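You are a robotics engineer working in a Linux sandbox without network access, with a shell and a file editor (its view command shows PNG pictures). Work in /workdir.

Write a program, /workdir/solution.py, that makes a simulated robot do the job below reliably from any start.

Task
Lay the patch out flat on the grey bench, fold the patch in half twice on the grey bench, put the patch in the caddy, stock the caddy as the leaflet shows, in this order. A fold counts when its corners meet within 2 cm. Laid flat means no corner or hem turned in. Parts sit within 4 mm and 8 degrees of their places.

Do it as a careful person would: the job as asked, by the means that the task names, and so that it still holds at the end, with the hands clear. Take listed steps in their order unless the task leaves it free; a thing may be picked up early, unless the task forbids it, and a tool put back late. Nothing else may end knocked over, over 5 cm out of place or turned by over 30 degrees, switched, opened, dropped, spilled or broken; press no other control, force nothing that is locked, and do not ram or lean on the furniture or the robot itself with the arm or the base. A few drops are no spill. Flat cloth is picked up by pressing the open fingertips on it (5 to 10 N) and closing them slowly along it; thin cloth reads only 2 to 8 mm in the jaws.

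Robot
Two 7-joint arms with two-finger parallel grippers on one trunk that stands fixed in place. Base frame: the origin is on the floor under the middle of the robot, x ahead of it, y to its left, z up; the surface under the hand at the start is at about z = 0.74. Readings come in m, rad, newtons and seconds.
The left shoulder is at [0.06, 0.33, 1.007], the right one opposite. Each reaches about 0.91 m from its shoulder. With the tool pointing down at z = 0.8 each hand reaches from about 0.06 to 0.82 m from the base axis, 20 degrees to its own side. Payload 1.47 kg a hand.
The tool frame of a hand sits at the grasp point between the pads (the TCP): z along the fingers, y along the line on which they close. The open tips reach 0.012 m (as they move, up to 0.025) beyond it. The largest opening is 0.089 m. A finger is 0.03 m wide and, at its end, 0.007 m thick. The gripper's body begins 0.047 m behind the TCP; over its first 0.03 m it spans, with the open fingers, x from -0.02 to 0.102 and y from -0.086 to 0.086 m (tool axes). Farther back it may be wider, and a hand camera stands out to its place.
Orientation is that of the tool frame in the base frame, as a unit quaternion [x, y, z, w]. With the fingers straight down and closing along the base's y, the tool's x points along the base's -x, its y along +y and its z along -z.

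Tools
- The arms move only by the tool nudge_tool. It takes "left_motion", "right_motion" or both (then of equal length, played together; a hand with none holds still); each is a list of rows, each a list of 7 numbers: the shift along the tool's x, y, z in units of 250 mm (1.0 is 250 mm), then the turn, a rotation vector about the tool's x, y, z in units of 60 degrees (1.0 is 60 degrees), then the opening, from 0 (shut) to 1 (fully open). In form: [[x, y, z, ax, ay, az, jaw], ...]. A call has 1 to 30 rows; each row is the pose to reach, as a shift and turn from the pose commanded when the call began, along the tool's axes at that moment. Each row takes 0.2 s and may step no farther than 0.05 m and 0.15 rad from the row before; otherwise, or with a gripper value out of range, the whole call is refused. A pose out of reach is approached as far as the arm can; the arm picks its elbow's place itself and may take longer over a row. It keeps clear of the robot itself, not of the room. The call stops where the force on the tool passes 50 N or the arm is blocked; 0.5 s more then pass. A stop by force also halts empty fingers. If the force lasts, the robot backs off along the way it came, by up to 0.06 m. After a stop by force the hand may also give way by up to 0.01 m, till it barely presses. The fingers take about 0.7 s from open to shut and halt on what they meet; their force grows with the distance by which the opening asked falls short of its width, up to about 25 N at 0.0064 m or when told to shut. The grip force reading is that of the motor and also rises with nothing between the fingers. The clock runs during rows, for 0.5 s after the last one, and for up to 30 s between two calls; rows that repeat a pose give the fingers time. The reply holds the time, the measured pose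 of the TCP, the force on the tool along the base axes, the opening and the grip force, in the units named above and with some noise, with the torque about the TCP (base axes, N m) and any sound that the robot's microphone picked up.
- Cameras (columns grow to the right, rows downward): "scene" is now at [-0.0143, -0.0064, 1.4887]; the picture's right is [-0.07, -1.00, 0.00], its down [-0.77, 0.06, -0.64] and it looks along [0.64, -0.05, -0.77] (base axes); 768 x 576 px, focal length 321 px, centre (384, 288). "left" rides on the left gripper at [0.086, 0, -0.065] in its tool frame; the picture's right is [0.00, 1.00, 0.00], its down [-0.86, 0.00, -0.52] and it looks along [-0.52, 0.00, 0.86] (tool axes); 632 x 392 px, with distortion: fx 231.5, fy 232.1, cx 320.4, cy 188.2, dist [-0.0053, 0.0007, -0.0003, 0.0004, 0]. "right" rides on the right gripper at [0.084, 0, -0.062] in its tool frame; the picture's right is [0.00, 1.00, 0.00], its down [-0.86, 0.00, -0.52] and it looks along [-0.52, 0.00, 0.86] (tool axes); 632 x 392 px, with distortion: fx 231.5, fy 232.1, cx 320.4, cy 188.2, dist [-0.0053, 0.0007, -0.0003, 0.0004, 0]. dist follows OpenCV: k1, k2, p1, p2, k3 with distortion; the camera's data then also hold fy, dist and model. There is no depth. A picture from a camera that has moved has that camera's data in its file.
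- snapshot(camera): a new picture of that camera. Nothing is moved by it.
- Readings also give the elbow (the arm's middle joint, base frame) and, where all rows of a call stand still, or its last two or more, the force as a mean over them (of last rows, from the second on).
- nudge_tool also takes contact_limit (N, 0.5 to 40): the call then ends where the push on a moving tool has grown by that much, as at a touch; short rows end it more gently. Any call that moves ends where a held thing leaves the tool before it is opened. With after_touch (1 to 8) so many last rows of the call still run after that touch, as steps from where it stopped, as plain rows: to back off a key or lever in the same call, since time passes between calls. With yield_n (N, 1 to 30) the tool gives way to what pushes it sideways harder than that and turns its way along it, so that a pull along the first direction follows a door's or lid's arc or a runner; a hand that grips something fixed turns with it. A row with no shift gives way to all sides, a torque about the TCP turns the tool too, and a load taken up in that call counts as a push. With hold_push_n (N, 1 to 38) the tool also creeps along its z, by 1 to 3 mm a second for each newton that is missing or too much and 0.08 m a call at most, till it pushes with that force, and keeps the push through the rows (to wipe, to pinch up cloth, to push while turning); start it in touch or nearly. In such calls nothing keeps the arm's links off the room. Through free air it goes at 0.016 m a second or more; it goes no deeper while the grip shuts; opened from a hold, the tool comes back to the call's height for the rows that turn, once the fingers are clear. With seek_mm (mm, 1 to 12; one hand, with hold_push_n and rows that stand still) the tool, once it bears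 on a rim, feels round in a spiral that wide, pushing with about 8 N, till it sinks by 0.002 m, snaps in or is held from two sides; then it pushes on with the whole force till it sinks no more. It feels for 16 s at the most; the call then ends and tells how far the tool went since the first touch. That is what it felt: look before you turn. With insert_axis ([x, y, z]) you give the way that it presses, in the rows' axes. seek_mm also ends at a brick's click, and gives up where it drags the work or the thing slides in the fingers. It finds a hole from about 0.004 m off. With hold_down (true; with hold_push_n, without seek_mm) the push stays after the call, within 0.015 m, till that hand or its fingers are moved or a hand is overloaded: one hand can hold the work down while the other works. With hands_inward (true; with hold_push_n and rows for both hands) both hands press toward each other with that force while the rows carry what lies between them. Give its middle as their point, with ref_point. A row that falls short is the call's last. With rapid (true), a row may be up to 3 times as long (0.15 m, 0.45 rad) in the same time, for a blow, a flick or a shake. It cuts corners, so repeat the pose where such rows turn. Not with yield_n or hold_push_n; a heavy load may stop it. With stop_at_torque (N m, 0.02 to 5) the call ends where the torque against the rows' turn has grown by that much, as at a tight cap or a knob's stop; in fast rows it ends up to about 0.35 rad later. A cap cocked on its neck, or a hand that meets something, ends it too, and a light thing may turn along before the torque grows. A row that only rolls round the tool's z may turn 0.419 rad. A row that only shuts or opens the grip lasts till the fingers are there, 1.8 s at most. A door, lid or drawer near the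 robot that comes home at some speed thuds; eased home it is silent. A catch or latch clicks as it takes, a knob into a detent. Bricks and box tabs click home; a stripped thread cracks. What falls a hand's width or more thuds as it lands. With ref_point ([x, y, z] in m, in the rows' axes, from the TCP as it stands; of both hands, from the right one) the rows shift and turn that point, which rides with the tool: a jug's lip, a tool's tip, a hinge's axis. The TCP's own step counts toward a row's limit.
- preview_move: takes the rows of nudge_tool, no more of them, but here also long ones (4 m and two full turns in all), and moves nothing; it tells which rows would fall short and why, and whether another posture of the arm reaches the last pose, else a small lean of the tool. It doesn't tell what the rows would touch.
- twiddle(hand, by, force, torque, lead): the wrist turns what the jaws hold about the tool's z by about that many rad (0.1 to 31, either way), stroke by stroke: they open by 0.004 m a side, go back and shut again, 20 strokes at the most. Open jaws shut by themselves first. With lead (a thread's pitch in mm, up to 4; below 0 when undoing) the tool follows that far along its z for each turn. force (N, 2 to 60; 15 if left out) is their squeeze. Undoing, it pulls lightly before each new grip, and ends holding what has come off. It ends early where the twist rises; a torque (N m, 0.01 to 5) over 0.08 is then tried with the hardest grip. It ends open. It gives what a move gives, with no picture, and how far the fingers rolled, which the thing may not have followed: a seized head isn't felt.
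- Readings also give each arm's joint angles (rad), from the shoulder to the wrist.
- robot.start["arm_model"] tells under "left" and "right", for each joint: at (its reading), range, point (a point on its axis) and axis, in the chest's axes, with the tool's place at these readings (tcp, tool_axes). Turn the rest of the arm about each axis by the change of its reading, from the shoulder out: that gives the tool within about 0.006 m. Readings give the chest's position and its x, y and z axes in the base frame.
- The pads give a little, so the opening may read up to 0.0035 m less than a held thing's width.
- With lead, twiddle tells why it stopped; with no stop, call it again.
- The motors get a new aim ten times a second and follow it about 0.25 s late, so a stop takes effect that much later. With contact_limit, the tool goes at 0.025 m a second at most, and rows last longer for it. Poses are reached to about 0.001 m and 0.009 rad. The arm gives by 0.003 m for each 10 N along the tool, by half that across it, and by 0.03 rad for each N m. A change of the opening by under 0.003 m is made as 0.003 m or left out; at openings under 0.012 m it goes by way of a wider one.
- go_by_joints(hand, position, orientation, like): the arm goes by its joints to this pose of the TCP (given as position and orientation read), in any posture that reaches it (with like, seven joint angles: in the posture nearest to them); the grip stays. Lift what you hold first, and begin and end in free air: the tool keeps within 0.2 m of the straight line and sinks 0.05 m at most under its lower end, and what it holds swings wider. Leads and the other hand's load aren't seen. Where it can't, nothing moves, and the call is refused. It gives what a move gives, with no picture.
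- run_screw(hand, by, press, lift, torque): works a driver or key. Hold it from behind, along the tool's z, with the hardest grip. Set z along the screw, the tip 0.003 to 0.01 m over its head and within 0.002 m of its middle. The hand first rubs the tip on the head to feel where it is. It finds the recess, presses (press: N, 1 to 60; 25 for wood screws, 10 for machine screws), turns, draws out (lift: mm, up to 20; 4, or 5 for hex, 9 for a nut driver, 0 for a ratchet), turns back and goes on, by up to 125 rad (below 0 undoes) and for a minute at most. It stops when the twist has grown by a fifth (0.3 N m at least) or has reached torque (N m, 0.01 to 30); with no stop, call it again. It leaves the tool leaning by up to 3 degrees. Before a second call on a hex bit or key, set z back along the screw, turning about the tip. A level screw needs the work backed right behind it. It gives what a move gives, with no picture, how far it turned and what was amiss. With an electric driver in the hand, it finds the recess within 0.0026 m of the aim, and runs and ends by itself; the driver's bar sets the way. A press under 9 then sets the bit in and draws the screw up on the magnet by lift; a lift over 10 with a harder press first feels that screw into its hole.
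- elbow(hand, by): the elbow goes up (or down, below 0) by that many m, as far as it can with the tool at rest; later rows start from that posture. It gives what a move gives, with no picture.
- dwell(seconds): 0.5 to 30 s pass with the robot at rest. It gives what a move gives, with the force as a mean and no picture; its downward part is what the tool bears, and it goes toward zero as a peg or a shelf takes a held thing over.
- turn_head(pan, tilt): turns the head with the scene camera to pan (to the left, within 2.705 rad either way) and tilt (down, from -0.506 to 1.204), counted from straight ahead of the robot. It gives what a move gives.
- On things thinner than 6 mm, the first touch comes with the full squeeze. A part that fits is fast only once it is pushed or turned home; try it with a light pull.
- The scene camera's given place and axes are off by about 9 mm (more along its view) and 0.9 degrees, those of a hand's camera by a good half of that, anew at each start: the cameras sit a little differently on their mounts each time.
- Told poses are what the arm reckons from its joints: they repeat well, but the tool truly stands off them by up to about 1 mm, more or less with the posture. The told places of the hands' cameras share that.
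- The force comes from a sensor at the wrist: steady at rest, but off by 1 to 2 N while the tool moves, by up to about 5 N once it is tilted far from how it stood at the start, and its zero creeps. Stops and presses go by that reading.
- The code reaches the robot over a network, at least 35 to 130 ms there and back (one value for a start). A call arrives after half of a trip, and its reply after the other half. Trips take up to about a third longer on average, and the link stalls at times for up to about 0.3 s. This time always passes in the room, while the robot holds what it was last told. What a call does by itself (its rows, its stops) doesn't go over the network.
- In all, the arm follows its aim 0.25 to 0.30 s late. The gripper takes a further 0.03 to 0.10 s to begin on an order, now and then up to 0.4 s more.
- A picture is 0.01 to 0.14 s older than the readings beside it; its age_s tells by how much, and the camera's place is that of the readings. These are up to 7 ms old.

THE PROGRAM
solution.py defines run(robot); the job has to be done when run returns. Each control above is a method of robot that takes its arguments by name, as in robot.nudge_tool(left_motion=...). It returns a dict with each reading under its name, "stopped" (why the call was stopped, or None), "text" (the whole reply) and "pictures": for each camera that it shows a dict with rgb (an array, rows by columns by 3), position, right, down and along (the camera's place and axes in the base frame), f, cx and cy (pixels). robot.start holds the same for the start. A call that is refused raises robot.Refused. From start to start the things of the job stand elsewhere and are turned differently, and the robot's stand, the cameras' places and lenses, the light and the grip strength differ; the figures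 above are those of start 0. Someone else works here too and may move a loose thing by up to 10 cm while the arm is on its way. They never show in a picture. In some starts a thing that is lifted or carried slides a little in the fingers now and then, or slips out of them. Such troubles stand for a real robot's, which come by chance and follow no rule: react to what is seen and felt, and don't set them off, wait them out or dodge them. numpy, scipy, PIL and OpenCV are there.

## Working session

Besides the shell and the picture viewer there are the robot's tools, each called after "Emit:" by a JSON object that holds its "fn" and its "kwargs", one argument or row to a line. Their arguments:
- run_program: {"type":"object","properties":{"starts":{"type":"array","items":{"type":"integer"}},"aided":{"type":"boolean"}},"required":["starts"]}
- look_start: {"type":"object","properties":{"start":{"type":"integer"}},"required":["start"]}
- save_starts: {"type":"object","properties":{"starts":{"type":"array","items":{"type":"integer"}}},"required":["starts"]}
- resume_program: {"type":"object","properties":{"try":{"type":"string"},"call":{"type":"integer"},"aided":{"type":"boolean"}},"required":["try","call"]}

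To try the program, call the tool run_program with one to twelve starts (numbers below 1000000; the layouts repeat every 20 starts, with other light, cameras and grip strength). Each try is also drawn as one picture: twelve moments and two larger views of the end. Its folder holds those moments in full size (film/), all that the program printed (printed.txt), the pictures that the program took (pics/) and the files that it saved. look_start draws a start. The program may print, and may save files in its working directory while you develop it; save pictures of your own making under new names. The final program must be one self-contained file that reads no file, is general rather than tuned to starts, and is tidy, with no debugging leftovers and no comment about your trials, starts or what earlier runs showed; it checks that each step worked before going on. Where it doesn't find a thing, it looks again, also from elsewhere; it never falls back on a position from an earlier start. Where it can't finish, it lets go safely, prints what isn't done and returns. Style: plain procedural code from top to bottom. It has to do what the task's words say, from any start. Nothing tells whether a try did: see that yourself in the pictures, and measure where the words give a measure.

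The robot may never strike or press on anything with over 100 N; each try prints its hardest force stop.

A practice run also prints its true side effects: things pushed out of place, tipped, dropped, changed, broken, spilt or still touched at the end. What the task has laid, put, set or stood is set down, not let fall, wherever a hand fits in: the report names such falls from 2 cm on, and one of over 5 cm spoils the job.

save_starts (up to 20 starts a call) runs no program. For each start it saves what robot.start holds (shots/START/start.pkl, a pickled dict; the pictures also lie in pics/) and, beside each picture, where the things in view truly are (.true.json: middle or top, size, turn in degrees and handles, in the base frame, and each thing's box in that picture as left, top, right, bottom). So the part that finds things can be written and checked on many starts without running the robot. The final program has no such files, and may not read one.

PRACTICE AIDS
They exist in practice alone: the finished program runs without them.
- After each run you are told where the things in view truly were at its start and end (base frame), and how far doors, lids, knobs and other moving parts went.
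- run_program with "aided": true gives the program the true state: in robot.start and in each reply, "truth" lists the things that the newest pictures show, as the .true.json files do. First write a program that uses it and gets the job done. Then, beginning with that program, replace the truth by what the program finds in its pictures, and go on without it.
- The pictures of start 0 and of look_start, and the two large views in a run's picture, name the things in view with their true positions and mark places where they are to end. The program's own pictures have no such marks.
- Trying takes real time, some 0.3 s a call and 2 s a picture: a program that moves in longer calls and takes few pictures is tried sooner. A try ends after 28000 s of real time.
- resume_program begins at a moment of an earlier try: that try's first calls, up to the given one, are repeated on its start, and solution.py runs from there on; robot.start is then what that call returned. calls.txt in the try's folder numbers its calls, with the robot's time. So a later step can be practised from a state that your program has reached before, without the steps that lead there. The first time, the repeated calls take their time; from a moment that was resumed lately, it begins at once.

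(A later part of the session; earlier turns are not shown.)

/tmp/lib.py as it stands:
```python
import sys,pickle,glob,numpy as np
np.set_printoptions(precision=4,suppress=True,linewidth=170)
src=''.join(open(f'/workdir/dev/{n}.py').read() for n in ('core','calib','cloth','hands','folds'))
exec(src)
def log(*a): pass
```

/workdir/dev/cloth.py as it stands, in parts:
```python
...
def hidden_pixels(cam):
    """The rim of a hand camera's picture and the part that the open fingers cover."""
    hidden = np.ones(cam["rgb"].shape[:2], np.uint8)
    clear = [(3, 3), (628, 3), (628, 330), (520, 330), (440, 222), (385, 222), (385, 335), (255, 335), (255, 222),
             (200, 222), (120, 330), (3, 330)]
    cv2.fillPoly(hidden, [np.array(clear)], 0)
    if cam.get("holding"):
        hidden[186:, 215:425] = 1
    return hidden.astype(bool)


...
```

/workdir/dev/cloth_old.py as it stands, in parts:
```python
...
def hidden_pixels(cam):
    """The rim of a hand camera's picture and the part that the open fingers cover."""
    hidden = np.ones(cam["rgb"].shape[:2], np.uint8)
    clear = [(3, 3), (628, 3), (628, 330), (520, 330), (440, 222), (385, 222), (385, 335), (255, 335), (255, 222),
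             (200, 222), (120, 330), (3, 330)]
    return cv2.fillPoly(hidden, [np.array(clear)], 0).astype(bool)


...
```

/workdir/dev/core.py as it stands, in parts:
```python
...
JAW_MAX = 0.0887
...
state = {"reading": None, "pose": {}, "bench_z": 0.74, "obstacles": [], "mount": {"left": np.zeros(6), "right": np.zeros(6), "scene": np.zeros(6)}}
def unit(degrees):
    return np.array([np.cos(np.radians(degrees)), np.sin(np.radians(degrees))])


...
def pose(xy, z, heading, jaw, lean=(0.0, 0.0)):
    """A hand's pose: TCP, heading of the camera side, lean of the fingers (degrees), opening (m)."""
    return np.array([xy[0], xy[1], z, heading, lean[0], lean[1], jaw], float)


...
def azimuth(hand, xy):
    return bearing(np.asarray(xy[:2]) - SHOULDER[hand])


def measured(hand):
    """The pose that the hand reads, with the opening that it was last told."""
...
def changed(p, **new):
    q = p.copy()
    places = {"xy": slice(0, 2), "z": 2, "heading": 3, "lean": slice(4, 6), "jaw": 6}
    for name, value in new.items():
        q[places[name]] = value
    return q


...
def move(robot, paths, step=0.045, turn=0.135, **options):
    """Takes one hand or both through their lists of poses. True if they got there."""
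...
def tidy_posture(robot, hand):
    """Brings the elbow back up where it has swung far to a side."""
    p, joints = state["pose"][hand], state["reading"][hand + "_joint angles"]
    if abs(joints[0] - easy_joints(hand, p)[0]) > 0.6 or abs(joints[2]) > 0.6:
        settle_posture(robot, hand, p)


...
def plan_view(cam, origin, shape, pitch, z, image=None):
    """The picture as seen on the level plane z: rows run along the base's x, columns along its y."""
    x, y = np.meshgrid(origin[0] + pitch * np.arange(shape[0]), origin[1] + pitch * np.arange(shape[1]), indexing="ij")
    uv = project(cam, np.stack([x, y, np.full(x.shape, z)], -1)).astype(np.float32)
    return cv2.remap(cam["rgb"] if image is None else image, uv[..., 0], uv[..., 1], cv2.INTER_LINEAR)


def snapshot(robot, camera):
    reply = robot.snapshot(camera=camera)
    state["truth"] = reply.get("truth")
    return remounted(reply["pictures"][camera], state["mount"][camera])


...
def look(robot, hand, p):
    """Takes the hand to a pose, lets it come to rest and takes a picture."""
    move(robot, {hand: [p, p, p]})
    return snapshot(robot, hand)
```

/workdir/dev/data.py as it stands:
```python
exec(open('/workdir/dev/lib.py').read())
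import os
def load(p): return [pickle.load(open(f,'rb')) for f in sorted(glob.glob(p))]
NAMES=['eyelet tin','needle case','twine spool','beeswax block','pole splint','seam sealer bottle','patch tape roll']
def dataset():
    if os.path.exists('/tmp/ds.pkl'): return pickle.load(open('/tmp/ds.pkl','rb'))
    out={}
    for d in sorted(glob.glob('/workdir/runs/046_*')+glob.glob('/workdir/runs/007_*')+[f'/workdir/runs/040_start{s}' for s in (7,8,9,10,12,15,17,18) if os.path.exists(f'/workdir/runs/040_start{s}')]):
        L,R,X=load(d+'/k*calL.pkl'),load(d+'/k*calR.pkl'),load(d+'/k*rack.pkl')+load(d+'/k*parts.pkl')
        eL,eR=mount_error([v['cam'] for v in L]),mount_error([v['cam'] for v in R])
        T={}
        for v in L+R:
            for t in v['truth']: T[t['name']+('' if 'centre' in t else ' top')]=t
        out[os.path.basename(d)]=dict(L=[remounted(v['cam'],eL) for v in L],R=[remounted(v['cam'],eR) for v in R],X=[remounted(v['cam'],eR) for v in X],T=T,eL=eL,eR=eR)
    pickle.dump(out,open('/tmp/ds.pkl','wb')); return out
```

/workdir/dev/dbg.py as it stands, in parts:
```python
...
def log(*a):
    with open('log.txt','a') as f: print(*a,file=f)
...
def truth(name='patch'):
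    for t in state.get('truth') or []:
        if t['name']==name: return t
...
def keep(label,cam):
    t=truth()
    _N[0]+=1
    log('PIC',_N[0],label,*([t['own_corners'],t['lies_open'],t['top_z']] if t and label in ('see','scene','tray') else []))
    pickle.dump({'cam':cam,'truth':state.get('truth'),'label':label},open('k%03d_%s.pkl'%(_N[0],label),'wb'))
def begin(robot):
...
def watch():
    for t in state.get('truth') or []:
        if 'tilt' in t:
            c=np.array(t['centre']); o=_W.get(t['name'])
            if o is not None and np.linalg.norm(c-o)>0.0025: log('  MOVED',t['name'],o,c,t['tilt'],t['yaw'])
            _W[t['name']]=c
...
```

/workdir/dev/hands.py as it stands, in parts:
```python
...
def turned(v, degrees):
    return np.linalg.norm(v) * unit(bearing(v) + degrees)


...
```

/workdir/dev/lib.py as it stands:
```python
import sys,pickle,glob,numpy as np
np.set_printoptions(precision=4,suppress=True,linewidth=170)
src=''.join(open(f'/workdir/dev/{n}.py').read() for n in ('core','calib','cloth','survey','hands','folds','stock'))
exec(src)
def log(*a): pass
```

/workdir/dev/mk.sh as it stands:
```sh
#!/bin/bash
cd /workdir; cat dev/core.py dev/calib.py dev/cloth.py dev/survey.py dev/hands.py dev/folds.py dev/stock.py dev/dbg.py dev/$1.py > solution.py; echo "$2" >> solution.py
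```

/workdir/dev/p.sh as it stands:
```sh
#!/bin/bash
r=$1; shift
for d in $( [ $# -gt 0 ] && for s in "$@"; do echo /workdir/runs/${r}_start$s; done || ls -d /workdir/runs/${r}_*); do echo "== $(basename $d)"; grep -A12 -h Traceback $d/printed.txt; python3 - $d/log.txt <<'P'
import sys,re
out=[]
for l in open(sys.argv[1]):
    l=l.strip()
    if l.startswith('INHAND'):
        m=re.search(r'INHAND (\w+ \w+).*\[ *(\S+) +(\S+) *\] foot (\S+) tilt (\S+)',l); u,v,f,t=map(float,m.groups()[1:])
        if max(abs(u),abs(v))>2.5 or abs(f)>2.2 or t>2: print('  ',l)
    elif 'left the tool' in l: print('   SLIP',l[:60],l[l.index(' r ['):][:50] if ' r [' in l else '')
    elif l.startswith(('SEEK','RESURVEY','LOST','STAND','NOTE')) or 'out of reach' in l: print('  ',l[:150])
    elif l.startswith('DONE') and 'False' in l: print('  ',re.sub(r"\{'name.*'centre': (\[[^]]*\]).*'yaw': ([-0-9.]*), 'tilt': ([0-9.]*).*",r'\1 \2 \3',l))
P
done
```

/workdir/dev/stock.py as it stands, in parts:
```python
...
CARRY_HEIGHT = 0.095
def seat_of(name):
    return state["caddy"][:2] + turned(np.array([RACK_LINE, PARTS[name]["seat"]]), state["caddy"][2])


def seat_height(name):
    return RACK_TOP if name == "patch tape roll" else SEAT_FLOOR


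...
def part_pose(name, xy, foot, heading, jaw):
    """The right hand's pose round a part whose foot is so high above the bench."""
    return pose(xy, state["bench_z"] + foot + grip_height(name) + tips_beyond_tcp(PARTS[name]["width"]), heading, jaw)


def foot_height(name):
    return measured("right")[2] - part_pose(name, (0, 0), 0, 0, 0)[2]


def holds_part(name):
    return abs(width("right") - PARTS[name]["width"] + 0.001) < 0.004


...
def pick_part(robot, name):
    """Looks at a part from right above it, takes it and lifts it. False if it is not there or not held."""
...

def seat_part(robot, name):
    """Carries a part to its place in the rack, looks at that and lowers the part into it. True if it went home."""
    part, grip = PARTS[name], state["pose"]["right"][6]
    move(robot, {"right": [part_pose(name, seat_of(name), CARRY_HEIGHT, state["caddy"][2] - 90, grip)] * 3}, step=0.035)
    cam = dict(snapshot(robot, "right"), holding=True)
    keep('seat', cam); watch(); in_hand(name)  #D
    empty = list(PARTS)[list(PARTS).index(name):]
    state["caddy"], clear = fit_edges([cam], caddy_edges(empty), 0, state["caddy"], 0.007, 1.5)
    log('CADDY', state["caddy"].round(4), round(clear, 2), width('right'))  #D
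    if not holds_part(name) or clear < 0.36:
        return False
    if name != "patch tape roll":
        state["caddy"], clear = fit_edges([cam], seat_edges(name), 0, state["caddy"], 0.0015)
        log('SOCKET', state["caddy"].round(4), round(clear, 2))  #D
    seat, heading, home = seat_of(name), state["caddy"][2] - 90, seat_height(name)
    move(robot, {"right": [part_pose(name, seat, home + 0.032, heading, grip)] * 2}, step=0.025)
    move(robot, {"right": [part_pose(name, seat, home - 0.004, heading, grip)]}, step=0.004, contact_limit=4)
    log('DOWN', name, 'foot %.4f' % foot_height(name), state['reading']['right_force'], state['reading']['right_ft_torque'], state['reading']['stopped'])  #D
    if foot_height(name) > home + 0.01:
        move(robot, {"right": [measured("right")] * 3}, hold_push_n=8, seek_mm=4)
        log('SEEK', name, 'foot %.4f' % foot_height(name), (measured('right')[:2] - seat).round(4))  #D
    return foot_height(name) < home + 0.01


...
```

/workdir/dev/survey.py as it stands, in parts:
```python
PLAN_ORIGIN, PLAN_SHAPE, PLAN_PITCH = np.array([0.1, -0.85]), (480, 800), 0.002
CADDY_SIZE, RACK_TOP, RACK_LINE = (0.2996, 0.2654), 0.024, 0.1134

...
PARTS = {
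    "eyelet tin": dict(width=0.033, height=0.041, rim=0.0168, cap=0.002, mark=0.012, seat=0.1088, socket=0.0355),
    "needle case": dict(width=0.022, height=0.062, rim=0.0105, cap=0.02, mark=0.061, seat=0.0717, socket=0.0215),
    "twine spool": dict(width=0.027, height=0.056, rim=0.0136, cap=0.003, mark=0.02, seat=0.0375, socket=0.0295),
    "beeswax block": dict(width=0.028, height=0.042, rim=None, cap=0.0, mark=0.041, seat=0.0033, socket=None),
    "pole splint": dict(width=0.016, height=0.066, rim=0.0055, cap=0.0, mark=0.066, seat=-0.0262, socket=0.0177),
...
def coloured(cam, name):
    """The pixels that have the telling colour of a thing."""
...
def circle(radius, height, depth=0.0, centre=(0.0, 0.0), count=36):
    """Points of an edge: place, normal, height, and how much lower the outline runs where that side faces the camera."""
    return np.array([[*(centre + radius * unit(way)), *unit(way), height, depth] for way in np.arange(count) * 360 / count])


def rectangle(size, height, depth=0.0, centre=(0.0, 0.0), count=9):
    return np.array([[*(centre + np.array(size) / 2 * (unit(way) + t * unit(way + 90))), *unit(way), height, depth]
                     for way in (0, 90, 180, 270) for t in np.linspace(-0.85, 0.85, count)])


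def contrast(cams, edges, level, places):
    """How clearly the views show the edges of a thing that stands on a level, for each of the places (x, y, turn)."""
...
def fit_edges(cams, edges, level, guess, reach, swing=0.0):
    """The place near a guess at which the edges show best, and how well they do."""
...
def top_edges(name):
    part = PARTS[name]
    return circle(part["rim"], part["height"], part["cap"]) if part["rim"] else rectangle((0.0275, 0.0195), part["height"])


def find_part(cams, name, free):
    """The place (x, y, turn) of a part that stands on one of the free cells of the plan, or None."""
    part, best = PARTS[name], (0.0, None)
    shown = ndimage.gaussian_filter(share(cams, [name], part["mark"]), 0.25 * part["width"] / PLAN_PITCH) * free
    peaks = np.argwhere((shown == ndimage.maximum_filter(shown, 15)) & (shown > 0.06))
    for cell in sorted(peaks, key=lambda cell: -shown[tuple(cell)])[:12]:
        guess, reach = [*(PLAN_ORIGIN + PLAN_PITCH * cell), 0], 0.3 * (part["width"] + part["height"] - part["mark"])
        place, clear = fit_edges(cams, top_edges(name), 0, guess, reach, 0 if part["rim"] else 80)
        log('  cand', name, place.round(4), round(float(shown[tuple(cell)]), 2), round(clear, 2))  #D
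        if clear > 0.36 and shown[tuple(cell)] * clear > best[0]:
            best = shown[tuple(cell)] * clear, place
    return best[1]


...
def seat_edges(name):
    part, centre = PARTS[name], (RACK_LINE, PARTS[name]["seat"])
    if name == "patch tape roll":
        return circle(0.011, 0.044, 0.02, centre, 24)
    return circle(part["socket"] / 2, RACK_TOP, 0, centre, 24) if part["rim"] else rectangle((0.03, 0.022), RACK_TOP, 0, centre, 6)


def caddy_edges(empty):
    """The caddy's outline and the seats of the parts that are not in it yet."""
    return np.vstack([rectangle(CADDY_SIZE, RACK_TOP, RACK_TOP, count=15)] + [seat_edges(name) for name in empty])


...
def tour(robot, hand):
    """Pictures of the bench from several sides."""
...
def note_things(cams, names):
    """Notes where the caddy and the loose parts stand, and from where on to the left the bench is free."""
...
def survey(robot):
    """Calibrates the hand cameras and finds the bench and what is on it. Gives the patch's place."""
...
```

```bash
cd /workdir
python3 - <<'E'
s=open('dev/survey.py').read()
s=s.replace('''    """The caddy's outline and the seats of the parts that are not in it yet."""
    return np.vstack([rectangle(CADDY_SIZE, RACK_TOP, RACK_TOP, count=15)] + [seat_edges(name) for name in empty])''','''    """The caddy's outline, its tray's and the seats of the parts that are not in it yet."""
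    walls = [rectangle(CADDY_SIZE, RACK_TOP, RACK_TOP, count=15), rectangle(TRAY_SIZE, RACK_TOP, 0, TRAY_MIDDLE, 12)]
    return np.vstack(walls + [seat_edges(name) for name in empty])''')
s=s.replace('CADDY_SIZE, RACK_TOP, RACK_LINE = (0.2996, 0.2654), 0.024, 0.1134','CADDY_SIZE, TRAY_SIZE, TRAY_MIDDLE = (0.2996, 0.2654), (0.22, 0.25), (-0.032, 0.0)\nRACK_TOP, RACK_LINE = 0.024, 0.1134')
open('dev/survey.py','w').write(s)
E
cat > /tmp/t.py <<'E'
exec(open('/workdir/dev/data.py').read())
def tr(v,n): return [t for t in v['truth'] if t['name']==n and 'centre' in t][0]
for d in sorted(glob.glob('/workdir/runs/049_*')):
    S=load(d+'/k*seat.pkl'); print(d[-3:],end=' ')
    for k,v in list(enumerate(S))[-7:][4:]:
        k+=7-len(S)
        t=np.array([*tr(v,'caddy')['centre'][:2],0]); cam=v['cam']
        p,c=fit_edges([cam],caddy_edges(NAMES[k:]),0,t+[.002,.002,0],.008,1.5)
        q,c2=fit_edges([cam],seat_edges(NAMES[k]),0,p,.0015)
        seat=lambda p:p[:2]+turned(np.array([RACK_LINE,PARTS[NAMES[k]]['seat']]),p[2])
        print(np.round(1000*(seat(p)-seat(t)),1),round(p[2],1),'%.2f'%c,np.round(1000*(q-p)[:2],1),'%.2f |'%c2,end=' ')
    print()
E
python3 /tmp/t.py
```

```text
100 [-0.5  1. ] 0.3 0.66 [0.6 0.3] 0.74 | [-0.4  1.1] 0.2 0.61 [0.5 0.6] 0.74 | [-0.7  0.2] 0.2 0.44 [-0.3 -2. ] 0.35 | 
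102 [-0.9  1. ] 0.0 0.66 [0.6 0.5] 0.78 | [-1.4  0.9] -0.1 0.63 [0.4 0.7] 0.75 | [-2.  -0.7] -0.4 0.27 [-2.2 -2.2] 0.00 | 
103 [-1.9 -0.2] 0.4 0.62 [0.7 0.1] 0.77 | [-1.9 -0.7] 0.4 0.58 [0.7 0.5] 0.76 | [-4.   6.1] 0.0 0.44 [0.1 2.2] 0.26 | 
105 [0.2 0.3] 0.1 0.60 [0.1 0.1] 0.77 | [0.5 0.2] 0.0 0.56 [-0.2  0.7] 0.74 | [ 2.6 -0.2] 0.2 0.40 [-1.4  0.7] 0.32 | 
106 [-0.1  1.3] 0.3 0.65 [0.7 0.5] 0.76 | [-0.1  1.7] 0.4 0.59 [0.8 0.9] 0.76 | [-2.1  7.5] -0.5 0.41 [-1.4 -2.2] 0.16 | 
107 [0.4 1.5] 0.1 0.65 [ 0.4 -0. ] 0.75 | [-0.1 -0.9] -0.4 0.63 [0.3 0.6] 0.75 | [-0.7 -2.5] -0.8 0.44 [-0.3 -1. ] 0.36 | 
108 [0.6 2. ] 0.2 0.64 [ 0.2 -0. ] 0.78 | [0.8 1.9] 0.2 0.62 [0.1 0.4] 0.78 | [ 1.2 -6.6] -0.0 0.43 [0.3 2.2] 0.30 | 
110 [-1.1  2.5] 0.5 0.64 [0.9 0.2] 0.79 | [-1.3  2.4] 0.1 0.57 [0.9 0.5] 0.79 | [-1.4 -5.1] 0.4 0.46 [1.  0.9] 0.33 | 
111 [-0.6  1.5] 0.3 0.67 [0.7 0.3] 0.78 | [-0.8  1.1] 0.3 0.63 [0.6 0.7] 0.79 | [-1.6  8.6] 0.1 0.40 [0.  1.8] 0.22 | 
112 [-0.   2.1] -0.0 0.60 [0.1 0. ] 0.72 | [0.3 1.7] -0.1 0.55 [-0.1  0.7] 0.72 | [1.8 1.1] -0.1 0.42 [-1.3 -1.9] 0.27 | 
114 [-0.2  3. ] 0.2 0.69 [0.5 0.1] 0.78 | [-0.3  2. ] 0.2 0.35 [-2.2 -2.2] 0.00 | [-0.3  0.6] -0.2 0.46 [1.5 1.5] 0.37 | 
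124 [ 0.6 -0.4] -0.7 0.64 [0.3 0.3] 0.75 | [0.  0.2] -0.3 0.59 [0.3 0.8] 0.75 | [ 1.2 -1.3] -0.4 0.37 [0.7 1.1] 0.23 | 
```

```bash
cd /workdir; cat > /tmp/t.py <<'E'
exec(open('/workdir/dev/data.py').read())
def tr(v,n): return [t for t in v['truth'] if t['name']==n and 'centre' in t][0]
items=[]
for d in sorted(glob.glob('/workdir/runs/049_*')):
    S=load(d+'/k*done.pkl')
    if len(S)!=7: continue
    for k in (1,2,3,4):
        v=S[k]; t=np.array([*tr(v,'caddy')['centre'][:2],0]); cam=v['cam']
        p,c=fit_edges([cam],caddy_edges(NAMES[k+1:]),0,t,.006,1.5)
        q,c2=fit_edges([cam],np.vstack([seat_edges(n) for n in NAMES[k+1:6]]),0,p,.0015)
        items.append(([cam],q,k))
def opt(make,x0,its):
    x=np.array(x0,float)
    f=lambda x:-np.mean([contrast(c,make(x),0,p[None]) for c,p,k in its])
    r=optimize.minimize(f,x,method='Nelder-Mead',options=dict(initial_simplex=x+np.vstack([0*x,.001*np.eye(len(x))]),xatol=5e-5,fatol=1e-4))
    print(np.round(1000*r.x,1),round(-r.fun,3),'was %.3f'%-f(x))
opt(lambda x:rectangle(x[:2],.024,.024,x[2:4],15),[.2996,.2654,0,0],items)
opt(lambda x:rectangle(x[:2],.024,0,x[2:4],15),[.22,.25,-.032,0],items)
opt(lambda x:rectangle(x[:2],.024,0,x[2:4],15),[.218,.25,-.033,0],items)
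for dp in (0,.02): opt(lambda x:circle(x[0],.044,dp,x[1:3]),[.011,.1134,-.103],[i for i in items if i[2]==4])
for k,n in enumerate(NAMES[:6]):
    if k>1 and k!=3: opt(lambda x:circle(x[0],.024,0,x[1:3]),[PARTS[n]['socket']/2,.1134,PARTS[n]['seat']],[i for i in items if k-3<i[2]<k])
E
python3 /tmp/t.py
```

```text
[299.2 266.   -0.2  -0.9] 0.486 was 0.461
[219.8 250.1 -32.3  -0.7] 0.455 was 0.436
[219.8 250.2 -32.3  -0.8] 0.455 was 0.383
[  10.9  112.5 -103.4] 0.555 was 0.457
[  10.9  112.5 -103.4] 0.554 was 0.458
[ 14.7 113.6  37.2] 0.717 was 0.704
[  8.7 113.4 -26.2] 0.718 was 0.715
[ 12.7 113.4 -57.3] 0.719 was 0.715
```

```bash
cd /workdir; python3 - <<'E'
s=open('dev/survey.py').read()
for a,b in (('0.1088','0.1096'),('0.0717','0.0725'),('seat=0.0375','seat=0.0381'),('0.0033','0.0041'),('-0.0262','-0.0254'),('-0.0574','-0.0565'),('-0.103,','-0.1026,'),('0.024, 0.1134','0.024, 0.1136'),('(0.2996, 0.2654)','(0.2994, 0.266)'),('circle(0.011, 0.044, 0.02,','circle(0.011, 0.044, 0.0,')):
    assert a in s,a; s=s.replace(a,b)
open('dev/survey.py','w').write(s)
s=open('dev/cloth.py').read()
s=s.replace('''    cv2.fillPoly(hidden, [np.array(clear)], 0)
    if cam.get("holding"):
        hidden[186:, 215:425] = 1
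    return hidden.astype(bool)''','''    return cv2.fillPoly(hidden, [np.array(clear)], 0).astype(bool)''')
open('dev/cloth.py','w').write(s)
E
cat > dev/exp27.py <<'E'

def run(robot):
    begin(robot); watch()
    c=survey(robot)
    rng=np.random.default_rng(int(1e4*abs(robot.start['right_position'][0])))
    cad=state['caddy'][:2]
    spots=[cad+[-.08,.05],cad+[.01,-.05],cad+[-.08,-.06]]
    for k,name in enumerate(rng.permutation(list(PARTS))):
        name=str(name)
        if not pick_part(robot,name): continue
        xy=spots[k] if k<3 else state['parts'][name][:2]
        h=azimuth('right',xy)+rng.uniform(-70,70); g=state['pose']['right'][6]
        move(robot,{'right':[part_pose(name,xy,.095,h,g)]})
        p=changed(part_pose(name,xy,.06,h,g),lean=(60 if name not in ('patch tape roll','eyelet tin') else 75)*unit(h))
        move(robot,{'right':[changed(p,z=p[2]+.05),p]})
        move(robot,{'right':[changed(p,jaw=.07)]*3})
        move(robot,{'right':[changed(p,z=p[2]+.12,jaw=.07),pose(xy,.95,h,JAW_MAX)]})
        keep('drop',snapshot(robot,'right')); watch(); tidy_posture(robot,'right')
    for c in tour(robot,'right'): keep('lost',c); watch()
    for name in PARTS:
        snapshot(robot,'scene'); t=truth(name)
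        if t and t['centre'][2]>.7:
            keep('near',look(robot,'right',pose(np.array(t['centre'][:2])+[0,.04],.9,-90,JAW_MAX))); watch()
E
python3 - <<'E'
s=open('/workdir/dev/stock.py').read()
a=s.index('def seat_part'); 
s=s[:a]+'''def see_seat(robot, name):
    """Looks down on a part's seat and notes where the caddy stands. True if the part sits there, None if the caddy is gone."""
    over = seat_of(name) + max(-0.04 - PARTS[name]["seat"], 0) * unit(state["caddy"][2] + 90)
    cam = look(robot, "right", pose(over, state["bench_z"] + 0.145, state["caddy"][2] - 90, JAW_MAX))
    keep('seat', cam); watch()  #D
    caddy, clear = fit_edges([cam], caddy_edges(list(PARTS)[list(PARTS).index(name) + 1:]), 0, state["caddy"], 0.007, 1.5)
    log('CADDY', caddy.round(4), round(clear, 2))  #D
    if clear < 0.33:
        return None
    state["caddy"] = caddy
    place, clear = fit_edges([cam], top_edges(name), seat_height(name), [*seat_of(name), caddy[2]], 0.008)
    shown = colour_at([cam], name, place, seat_height(name))
    log('SEAT', name, (place[:2] - seat_of(name)).round(4), round(clear, 2), round(shown, 2), truth(name))  #D
    if clear > 0.36 and shown > 0.1 and np.linalg.norm(place[:2] - seat_of(name)) < 0.004:
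        return True
    caddy, clear = fit_edges([cam], seat_edges(name), 0, caddy, 0.0012)
    log('SOCKET', (caddy - state["caddy"]).round(4), round(clear, 2))  #D
    if clear > 0.4:
        state["caddy"] = caddy
    return False


def release_part(robot, name):
    p, jaw = measured("right"), PARTS[name]["width"] + 0.012
    move(robot, {"right": [changed(p, jaw=jaw)]})
    move(robot, {"right": [changed(p, jaw=jaw, z=p[2] + 0.06), part_pose(name, p, CARRY_HEIGHT, p[3], JAW_MAX)]}, step=0.03)


def seat_part(robot, name):
    """Carries the held part to its seat and lowers it in, feeling for the hole. If it won't go in, it goes back."""
    back, grip, seat, home = measured("right"), state["pose"]["right"][6], seat_of(name), seat_height(name)
    heading = state["caddy"][2] - 90
    move(robot, {"right": [part_pose(name, seat, CARRY_HEIGHT, heading, grip)]}, step=0.02)
    for reach in (4, 8):
        if holds_part(name):
            move(robot, {"right": [part_pose(name, seat, home + 0.034, heading, grip)]}, step=0.025)
        if holds_part(name):
            move(robot, {"right": [part_pose(name, seat, home - 0.004, heading, grip)]}, step=0.004, contact_limit=4)
        log('DOWN', name, 'foot %.4f' % foot_height(name), state['reading']['right_force'], state['reading']['right_ft_torque'])  #D
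        if holds_part(name) and foot_height(name) > home + 0.011:
            move(robot, {"right": [measured("right")] * 3}, hold_push_n=8, seek_mm=reach)
            log('SEEK', name, 'foot %.4f' % foot_height(name), (measured('right')[:2] - seat).round(4))  #D
        if not holds_part(name) or foot_height(name) < home + 0.011:
            break
    else:
        move(robot, {"right": [changed(measured("right"), z=back[2]), back, changed(back, z=back[2] - CARRY_HEIGHT + 0.02)]}, step=0.02)
        move(robot, {"right": [changed(back, z=back[2] - CARRY_HEIGHT - 0.01)]}, step=0.005, contact_limit=4)
    release_part(robot, name)


def stock_caddy(robot):
    """Puts the parts in their seats in the leaflet's order. Gives the names of those that are not in."""
    for name in PARTS:
        for attempt in range(5):
            sits = see_seat(robot, name)
            if sits:
                break
            if attempt or sits is None or name not in state["parts"]:
                log('RESURVEY')  #D
                note_things(tour(robot, "right"), list(PARTS)[list(PARTS).index(name):])
                see_seat(robot, name)
            if name in state["parts"] and pick_part(robot, name):
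                seat_part(robot, name)
            tidy_posture(robot, "right")
        state["parts"].pop(name, None)
'''
open('/workdir/dev/stock.py','w').write(s)
s=open('/workdir/dev/survey.py').read()
s=s.replace('def find_part(cams','''def colour_at(cams, name, place, level):
    """The share of a standing part's middle that the views show in its telling colour."""
    size, shares = int(0.4 * PARTS[name]["width"] / 0.001), []
    for cam in cams:
        plan = plan_view(cam, place[:2] - 0.001 * size, (2 * size + 1,) * 2, 0.001, state["bench_z"] + level + max(PARTS[name]["mark"], 0.022),
                         coloured(cam, name).astype(np.float32))
        shares.append(plan.mean())
    return np.mean(shares)


def find_part(cams''',1)
open('/workdir/dev/survey.py','w').write(s)
E
dev/mk.sh exp27 ""
```

```text
(no output)
```

Emit:
{"fn": "run_program", "kwargs": {
  "starts": [120,122,125,129,131,136],
  "aided": true
}}

```text
start 120: the program ran to its end; ended at 261 s after 147 calls; force stops 0; side effects: none; picture: runs/050_start120/film.png
truly, at the start (base frame, m): patch middle [0.494, 0.177, 0.756], its own corners [[0.485, 0.185, 0.741], [0.413, 0.145, 0.766], [0.468, 0.237, 0.756], [0.613, 0.271, 0.742]], 25% lying open; grey bench top [0.675, -0.05, 0.74], turned -90.0 degrees; caddy top [0.493, -0.38, 0.746], turned -90.0 degrees; eyelet tin middle [0.5, -0.199, 0.76], turned 160.0 degrees; needle case middle [0.546, 0.004, 0.771], turned 176.0 degrees; twine spool middle [0.394, -0.042, 0.768], turned -51.0 degrees; beeswax block middle [0.393, 0.045, 0.761], turned 118.0 degrees; pole splint middle [0.388, -0.172, 0.773], turned -68.0 degrees; seam sealer bottle middle [0.526, -0.126, 0.775], turned -56.0 degrees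; patch tape roll middle [0.643, -0.086, 0.755], turned -87.0 degrees; caddy middle [0.525, -0.38, 0.762], turned -90.0 degrees
truly, at the end (base frame, m): patch middle [0.494, 0.177, 0.756], its own corners [[0.485, 0.185, 0.741], [0.413, 0.145, 0.766], [0.468, 0.237, 0.756], [0.613, 0.271, 0.742]], 25% lying open; grey bench top [0.675, -0.05, 0.74], turned -90.0 degrees; caddy top [0.493, -0.38, 0.746], turned -90.0 degrees; eyelet tin middle [0.452, -0.43, 0.763], turned -74.0 degrees; needle case middle [0.524, -0.42, 0.757], turned -121.0 degrees; twine spool middle [0.384, -0.044, 0.754], turned 108.0 degrees; beeswax block middle [0.408, 0.051, 0.75], turned 98.0 degrees; pole splint middle [0.474, -0.322, 0.754], turned 87.0 degrees; seam sealer bottle middle [0.526, -0.126, 0.775], turned -56.0 degrees; patch tape roll middle [0.567, -0.101, 0.755], turned -161.0 degrees; caddy middle [0.525, -0.38, 0.762], turned -90.0 degrees; leaflet middle [0.917, -0.248, 0.873], turned -89.0 degrees

start 122: the program ran to its end; ended at 272 s after 154 calls; force stops 0; side effects: none; picture: runs/050_start122/film.png
truly, at the start (base frame, m): patch middle [0.409, 0.189, 0.759], its own corners [[0.412, 0.188, 0.741], [0.367, 0.093, 0.781], [0.359, 0.221, 0.793], [0.435, 0.341, 0.741]], 24% lying open; grey bench top [0.625, -0.15, 0.74], turned -90.0 degrees; caddy top [0.443, -0.48, 0.746], turned -90.0 degrees; eyelet tin middle [0.328, -0.207, 0.76], turned -159.0 degrees; needle case middle [0.495, -0.084, 0.771], turned -53.0 degrees; twine spool middle [0.558, -0.225, 0.768], turned -32.0 degrees; beeswax block middle [0.48, -0.22, 0.761], turned 9.0 degrees; pole splint middle [0.462, -0.304, 0.773], turned -68.0 degrees; seam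 sealer bottle middle [0.567, -0.276, 0.775], turned -97.0 degrees; patch tape roll middle [0.65, -0.251, 0.755], turned -7.0 degrees; caddy middle [0.475, -0.48, 0.762], turned -90.0 degrees
truly, at the end (base frame, m): patch middle [0.409, 0.189, 0.759], its own corners [[0.412, 0.188, 0.741], [0.367, 0.093, 0.781], [0.359, 0.221, 0.793], [0.435, 0.341, 0.741]], 24% lying open; grey bench top [0.625, -0.15, 0.74], turned -90.0 degrees; caddy top [0.443, -0.48, 0.746], turned -90.0 degrees; eyelet tin middle [0.38, -0.2, 0.76], turned -105.0 degrees; needle case middle [0.487, -0.087, 0.751], turned 82.0 degrees; twine spool middle [0.422, -0.43, 0.774], turned 47.0 degrees; beeswax block middle [0.49, -0.532, 0.756], turned -21.0 degrees; pole splint middle [0.465, -0.307, 0.748], turned -61.0 degrees; seam sealer bottle middle [0.387, -0.54, 0.758], turned 117.0 degrees; patch tape roll middle [0.63, -0.32, 0.755], turned -176.0 degrees; leaflet middle [0.807, -0.241, 0.873], turned -85.0 degrees; caddy middle [0.475, -0.48, 0.762], turned -90.0 degrees

start 125: the program ran to its end; ended at 276 s after 152 calls; force stops 0; side effects: none; picture: runs/050_start125/film.png
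truly, at the start (base frame, m): patch middle [0.474, 0.249, 0.758], its own corners [[0.485, 0.244, 0.741], [0.433, 0.161, 0.766], [0.427, 0.28, 0.783], [0.509, 0.396, 0.741]], 24% lying open; grey bench top [0.575, -0.05, 0.74], turned -90.0 degrees; caddy top [0.393, -0.38, 0.746], turned -90.0 degrees; eyelet tin middle [0.485, -0.13, 0.76], turned -136.0 degrees; needle case middle [0.415, -0.004, 0.771], turned -67.0 degrees; twine spool middle [0.328, -0.158, 0.768], turned -150.0 degrees; beeswax block middle [0.412, -0.133, 0.761], turned 103.0 degrees; pole splint middle [0.433, -0.189, 0.773], turned -63.0 degrees; seam sealer bottle middle [0.323, -0.024, 0.775], turned 53.0 degrees; patch tape roll middle [0.485, -0.016, 0.755], turned 147.0 degrees; caddy middle [0.425, -0.38, 0.762], turned -90.0 degrees; leaflet middle [0.747, -0.183, 0.873], turned -95.0 degrees
truly, at the end (base frame, m): patch middle [0.474, 0.249, 0.758], its own corners [[0.485, 0.244, 0.741], [0.433, 0.161, 0.766], [0.427, 0.28, 0.783], [0.509, 0.396, 0.741]], 24% lying open; grey bench top [0.575, -0.05, 0.74], turned -90.0 degrees; caddy top [0.393, -0.38, 0.746], turned -90.0 degrees; eyelet tin middle [0.43, -0.43, 0.763], turned -161.0 degrees; needle case middle [0.338, -0.345, 0.757], turned 144.0 degrees; twine spool middle [0.319, -0.158, 0.754], turned -96.0 degrees; beeswax block middle [0.411, -0.144, 0.75], turned -96.0 degrees; pole splint middle [0.43, -0.185, 0.748], turned 103.0 degrees; seam sealer bottle middle [0.351, -0.017, 0.752], turned 117.0 degrees; patch tape roll middle [0.329, -0.405, 0.761], turned -105.0 degrees; caddy middle [0.425, -0.38, 0.762], turned -90.0 degrees

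start 129: the program ran to its end; ended at 274 s after 155 calls; force stops 0; side effects: none; picture: runs/050_start129/film.png
truly, at the start (base frame, m): patch middle [0.406, 0.264, 0.759], its own corners [[0.398, 0.271, 0.741], [0.368, 0.184, 0.755], [0.359, 0.314, 0.773], [0.427, 0.409, 0.741]], 24% lying open; grey bench top [0.625, -0.05, 0.74], turned -90.0 degrees; caddy top [0.443, -0.38, 0.746], turned -90.0 degrees; eyelet tin middle [0.615, -0.056, 0.76], turned 145.0 degrees; needle case middle [0.42, 0.044, 0.771], turned 37.0 degrees; twine spool middle [0.404, -0.03, 0.768], turned -22.0 degrees; beeswax block middle [0.299, -0.21, 0.761], turned 158.0 degrees; pole splint middle [0.358, -0.161, 0.773], turned -117.0 degrees; seam sealer bottle middle [0.434, -0.173, 0.775], turned 110.0 degrees; patch tape roll middle [0.517, -0.2, 0.755], turned 145.0 degrees; caddy middle [0.475, -0.38, 0.762], turned -90.0 degrees
truly, at the end (base frame, m): patch middle [0.406, 0.264, 0.759], its own corners [[0.398, 0.271, 0.741], [0.368, 0.184, 0.755], [0.359, 0.314, 0.773], [0.427, 0.409, 0.741]], 24% lying open; grey bench top [0.625, -0.05, 0.74], turned -90.0 degrees; caddy top [0.443, -0.38, 0.746], turned -90.0 degrees; eyelet tin middle [0.624, -0.054, 0.757], turned -125.0 degrees; needle case middle [0.375, -0.437, 0.757], turned 83.0 degrees; twine spool middle [0.486, -0.431, 0.76], turned 63.0 degrees; beeswax block middle [0.302, -0.204, 0.75], turned 45.0 degrees; pole splint middle [0.408, -0.333, 0.754], turned -111.0 degrees; seam sealer bottle middle [0.408, -0.16, 0.752], turned -94.0 degrees; patch tape roll middle [0.431, -0.202, 0.755], turned -56.0 degrees; caddy middle [0.475, -0.38, 0.762], turned -90.0 degrees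; leaflet middle [0.835, -0.329, 0.873], turned -92.0 degrees

start 131: the program ran to its end; ended at 274 s after 153 calls; force stops 0; side effects: caddy splint on the floor; picture: runs/050_start131/film.png
truly, at the start (base frame, m): patch middle [0.444, 0.194, 0.76], its own corners [[0.441, 0.196, 0.741], [0.364, 0.146, 0.755], [0.396, 0.167, 0.787], [0.564, 0.295, 0.741]], 24% lying open; grey bench top [0.575, -0.15, 0.74], turned -90.0 degrees; caddy top [0.393, -0.48, 0.746], turned -90.0 degrees; eyelet tin middle [0.277, -0.131, 0.76], turned 49.0 degrees; needle case middle [0.423, -0.077, 0.771], turned 100.0 degrees; twine spool middle [0.448, -0.17, 0.768], turned 146.0 degrees; beeswax block middle [0.414, -0.227, 0.761], turned 179.0 degrees; pole splint middle [0.356, -0.301, 0.773], turned -98.0 degrees; seam sealer bottle middle [0.54, -0.203, 0.775], turned 168.0 degrees; patch tape roll middle [0.436, -0.296, 0.755], turned 93.0 degrees; caddy middle [0.425, -0.48, 0.762], turned -90.0 degrees; leaflet middle [0.728, -0.293, 0.873], turned -101.0 degrees
truly, at the end (base frame, m): patch middle [0.444, 0.194, 0.76], its own corners [[0.441, 0.196, 0.741], [0.364, 0.146, 0.755], [0.396, 0.167, 0.787], [0.564, 0.295, 0.741]], 24% lying open; grey bench top [0.575, -0.15, 0.74], turned -90.0 degrees; caddy top [0.393, -0.48, 0.746], turned -90.0 degrees; eyelet tin middle [0.437, -0.528, 0.763], turned 8.0 degrees; needle case middle [0.423, -0.082, 0.751], turned 127.0 degrees; twine spool middle [0.416, -0.182, 0.754], turned -66.0 degrees; beeswax block middle [0.437, -0.223, 0.75], turned 23.0 degrees; pole splint middle [-0.264, -0.251, 0.008], turned -91.0 degrees; seam sealer bottle middle [0.328, -0.435, 0.758],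 turned -84.0 degrees; patch tape roll middle [0.34, -0.495, 0.761], turned -107.0 degrees; caddy middle [0.425, -0.48, 0.762], turned -90.0 degrees; leaflet middle [0.728, -0.293, 0.873], turned -101.0 degrees

start 136: the program ran to its end; ended at 277 s after 154 calls; force stops 0; side effects: none; picture: runs/050_start136/film.png
truly, at the start (base frame, m): patch middle [0.47, 0.207, 0.758], its own corners [[0.459, 0.217, 0.741], [0.411, 0.141, 0.752], [0.433, 0.258, 0.758], [0.534, 0.342, 0.741]], 24% lying open; grey bench top [0.625, -0.15, 0.74], turned -90.0 degrees; caddy top [0.443, -0.48, 0.746], turned -90.0 degrees; eyelet tin middle [0.555, -0.276, 0.76], turned -36.0 degrees; needle case middle [0.381, -0.243, 0.771], turned -18.0 degrees; twine spool middle [0.42, -0.147, 0.768], turned 122.0 degrees; beeswax block middle [0.459, -0.257, 0.761], turned -141.0 degrees; pole splint middle [0.496, -0.181, 0.773], turned -119.0 degrees; seam sealer bottle middle [0.363, -0.186, 0.775], turned -18.0 degrees; patch tape roll middle [0.547, -0.116, 0.755], turned -18.0 degrees; caddy middle [0.475, -0.48, 0.762], turned -90.0 degrees; leaflet middle [0.785, -0.22, 0.873], turned -103.0 degrees
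truly, at the end (base frame, m): patch middle [0.47, 0.207, 0.758], its own corners [[0.459, 0.217, 0.741], [0.411, 0.141, 0.752], [0.433, 0.258, 0.758], [0.534, 0.342, 0.741]], 24% lying open; grey bench top [0.625, -0.15, 0.74], turned -90.0 degrees; caddy top [0.443, -0.48, 0.746], turned -90.0 degrees; eyelet tin middle [0.609, -0.286, 0.76], turned 59.0 degrees; needle case middle [0.377, -0.242, 0.751], turned 11.0 degrees; twine spool middle [0.478, -0.51, 0.76], turned -151.0 degrees; beeswax block middle [0.466, -0.254, 0.75], turned -149.0 degrees; pole splint middle [0.382, -0.557, 0.754], turned 170.0 degrees; seam sealer bottle middle [0.4, -0.414, 0.758], turned 47.0 degrees; patch tape roll middle [0.493, -0.165, 0.755], turned 148.0 degrees; leaflet middle [0.785, -0.22, 0.873], turned -103.0 degrees; caddy middle [0.475, -0.48, 0.762], turned -90.0 degrees
```

```bash
cd /workdir; cat > /tmp/t.py <<'E'
exec(open('/workdir/dev/data.py').read())
ims=[]
for s in (120,122,125,129,131,136):
    L=load(f'/workdir/runs/050_start{s}/k*lost.pkl'); ims.append(L[5]['cam']['rgb'][:280,80:])
    T={}
    for v in L+load(f'/workdir/runs/050_start{s}/k*near.pkl'):
        for t in v['truth']:
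            if t['name'] in NAMES: T[t['name']]=t
    print(s,[(n[:4],T[n]['tilt'],T[n]['yaw']) for n in T])
print(T['needle case'])
cv2.imwrite('/tmp/m.png',cv2.resize(np.vstack([np.hstack(ims[i:i+2]) for i in (0,2,4)]),None,fx=1.5,fy=1.5,interpolation=cv2.INTER_CUBIC)[...,::-1])
E
python3 /tmp/t.py
```

```text
120 [('eyel', 90, -74.0), ('need', 89, -121.0), ('twin', 90, 108.0), ('bees', 90, 98.0), ('pole', 90, 87.0), ('seam', 0, -56.0), ('patc', 180, -161.0)]
122 [('eyel', 0, -105.0), ('need', 89, 82.0), ('twin', 0, 47.0), ('bees', 90, -21.0), ('pole', 90, -61.0), ('seam', 90, 117.0), ('patc', 180, -176.0)]
125 [('eyel', 90, -161.0), ('need', 89, 144.0), ('twin', 90, -96.0), ('bees', 90, -96.0), ('pole', 90, 103.0), ('seam', 90, 117.0), ('patc', 180, -105.0)]
129 [('eyel', 90, -125.0), ('need', 89, 83.0), ('twin', 90, 63.0), ('bees', 90, 45.0), ('pole', 90, -111.0), ('seam', 90, -94.0), ('patc', 180, -56.0)]
131 [('eyel', 90, 8.0), ('need', 89, 127.0), ('twin', 90, -66.0), ('bees', 90, 23.0), ('pole', 90, -91.0), ('seam', 90, -84.0), ('patc', 180, -107.0)]
136 [('eyel', 0, 59.0), ('need', 89, 11.0), ('twin', 90, -151.0), ('bees', 90, -149.0), ('pole', 90, 170.0), ('seam', 90, 47.0), ('patc', 180, 148.0)]
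{'name': 'needle case', 'centre': [0.377, -0.242, 0.751], 'size': [0.022, 0.022, 0.062], 'yaw': 11.0, 'tilt': 89, 'foot_top_z': [0.739, 0.763]}
```

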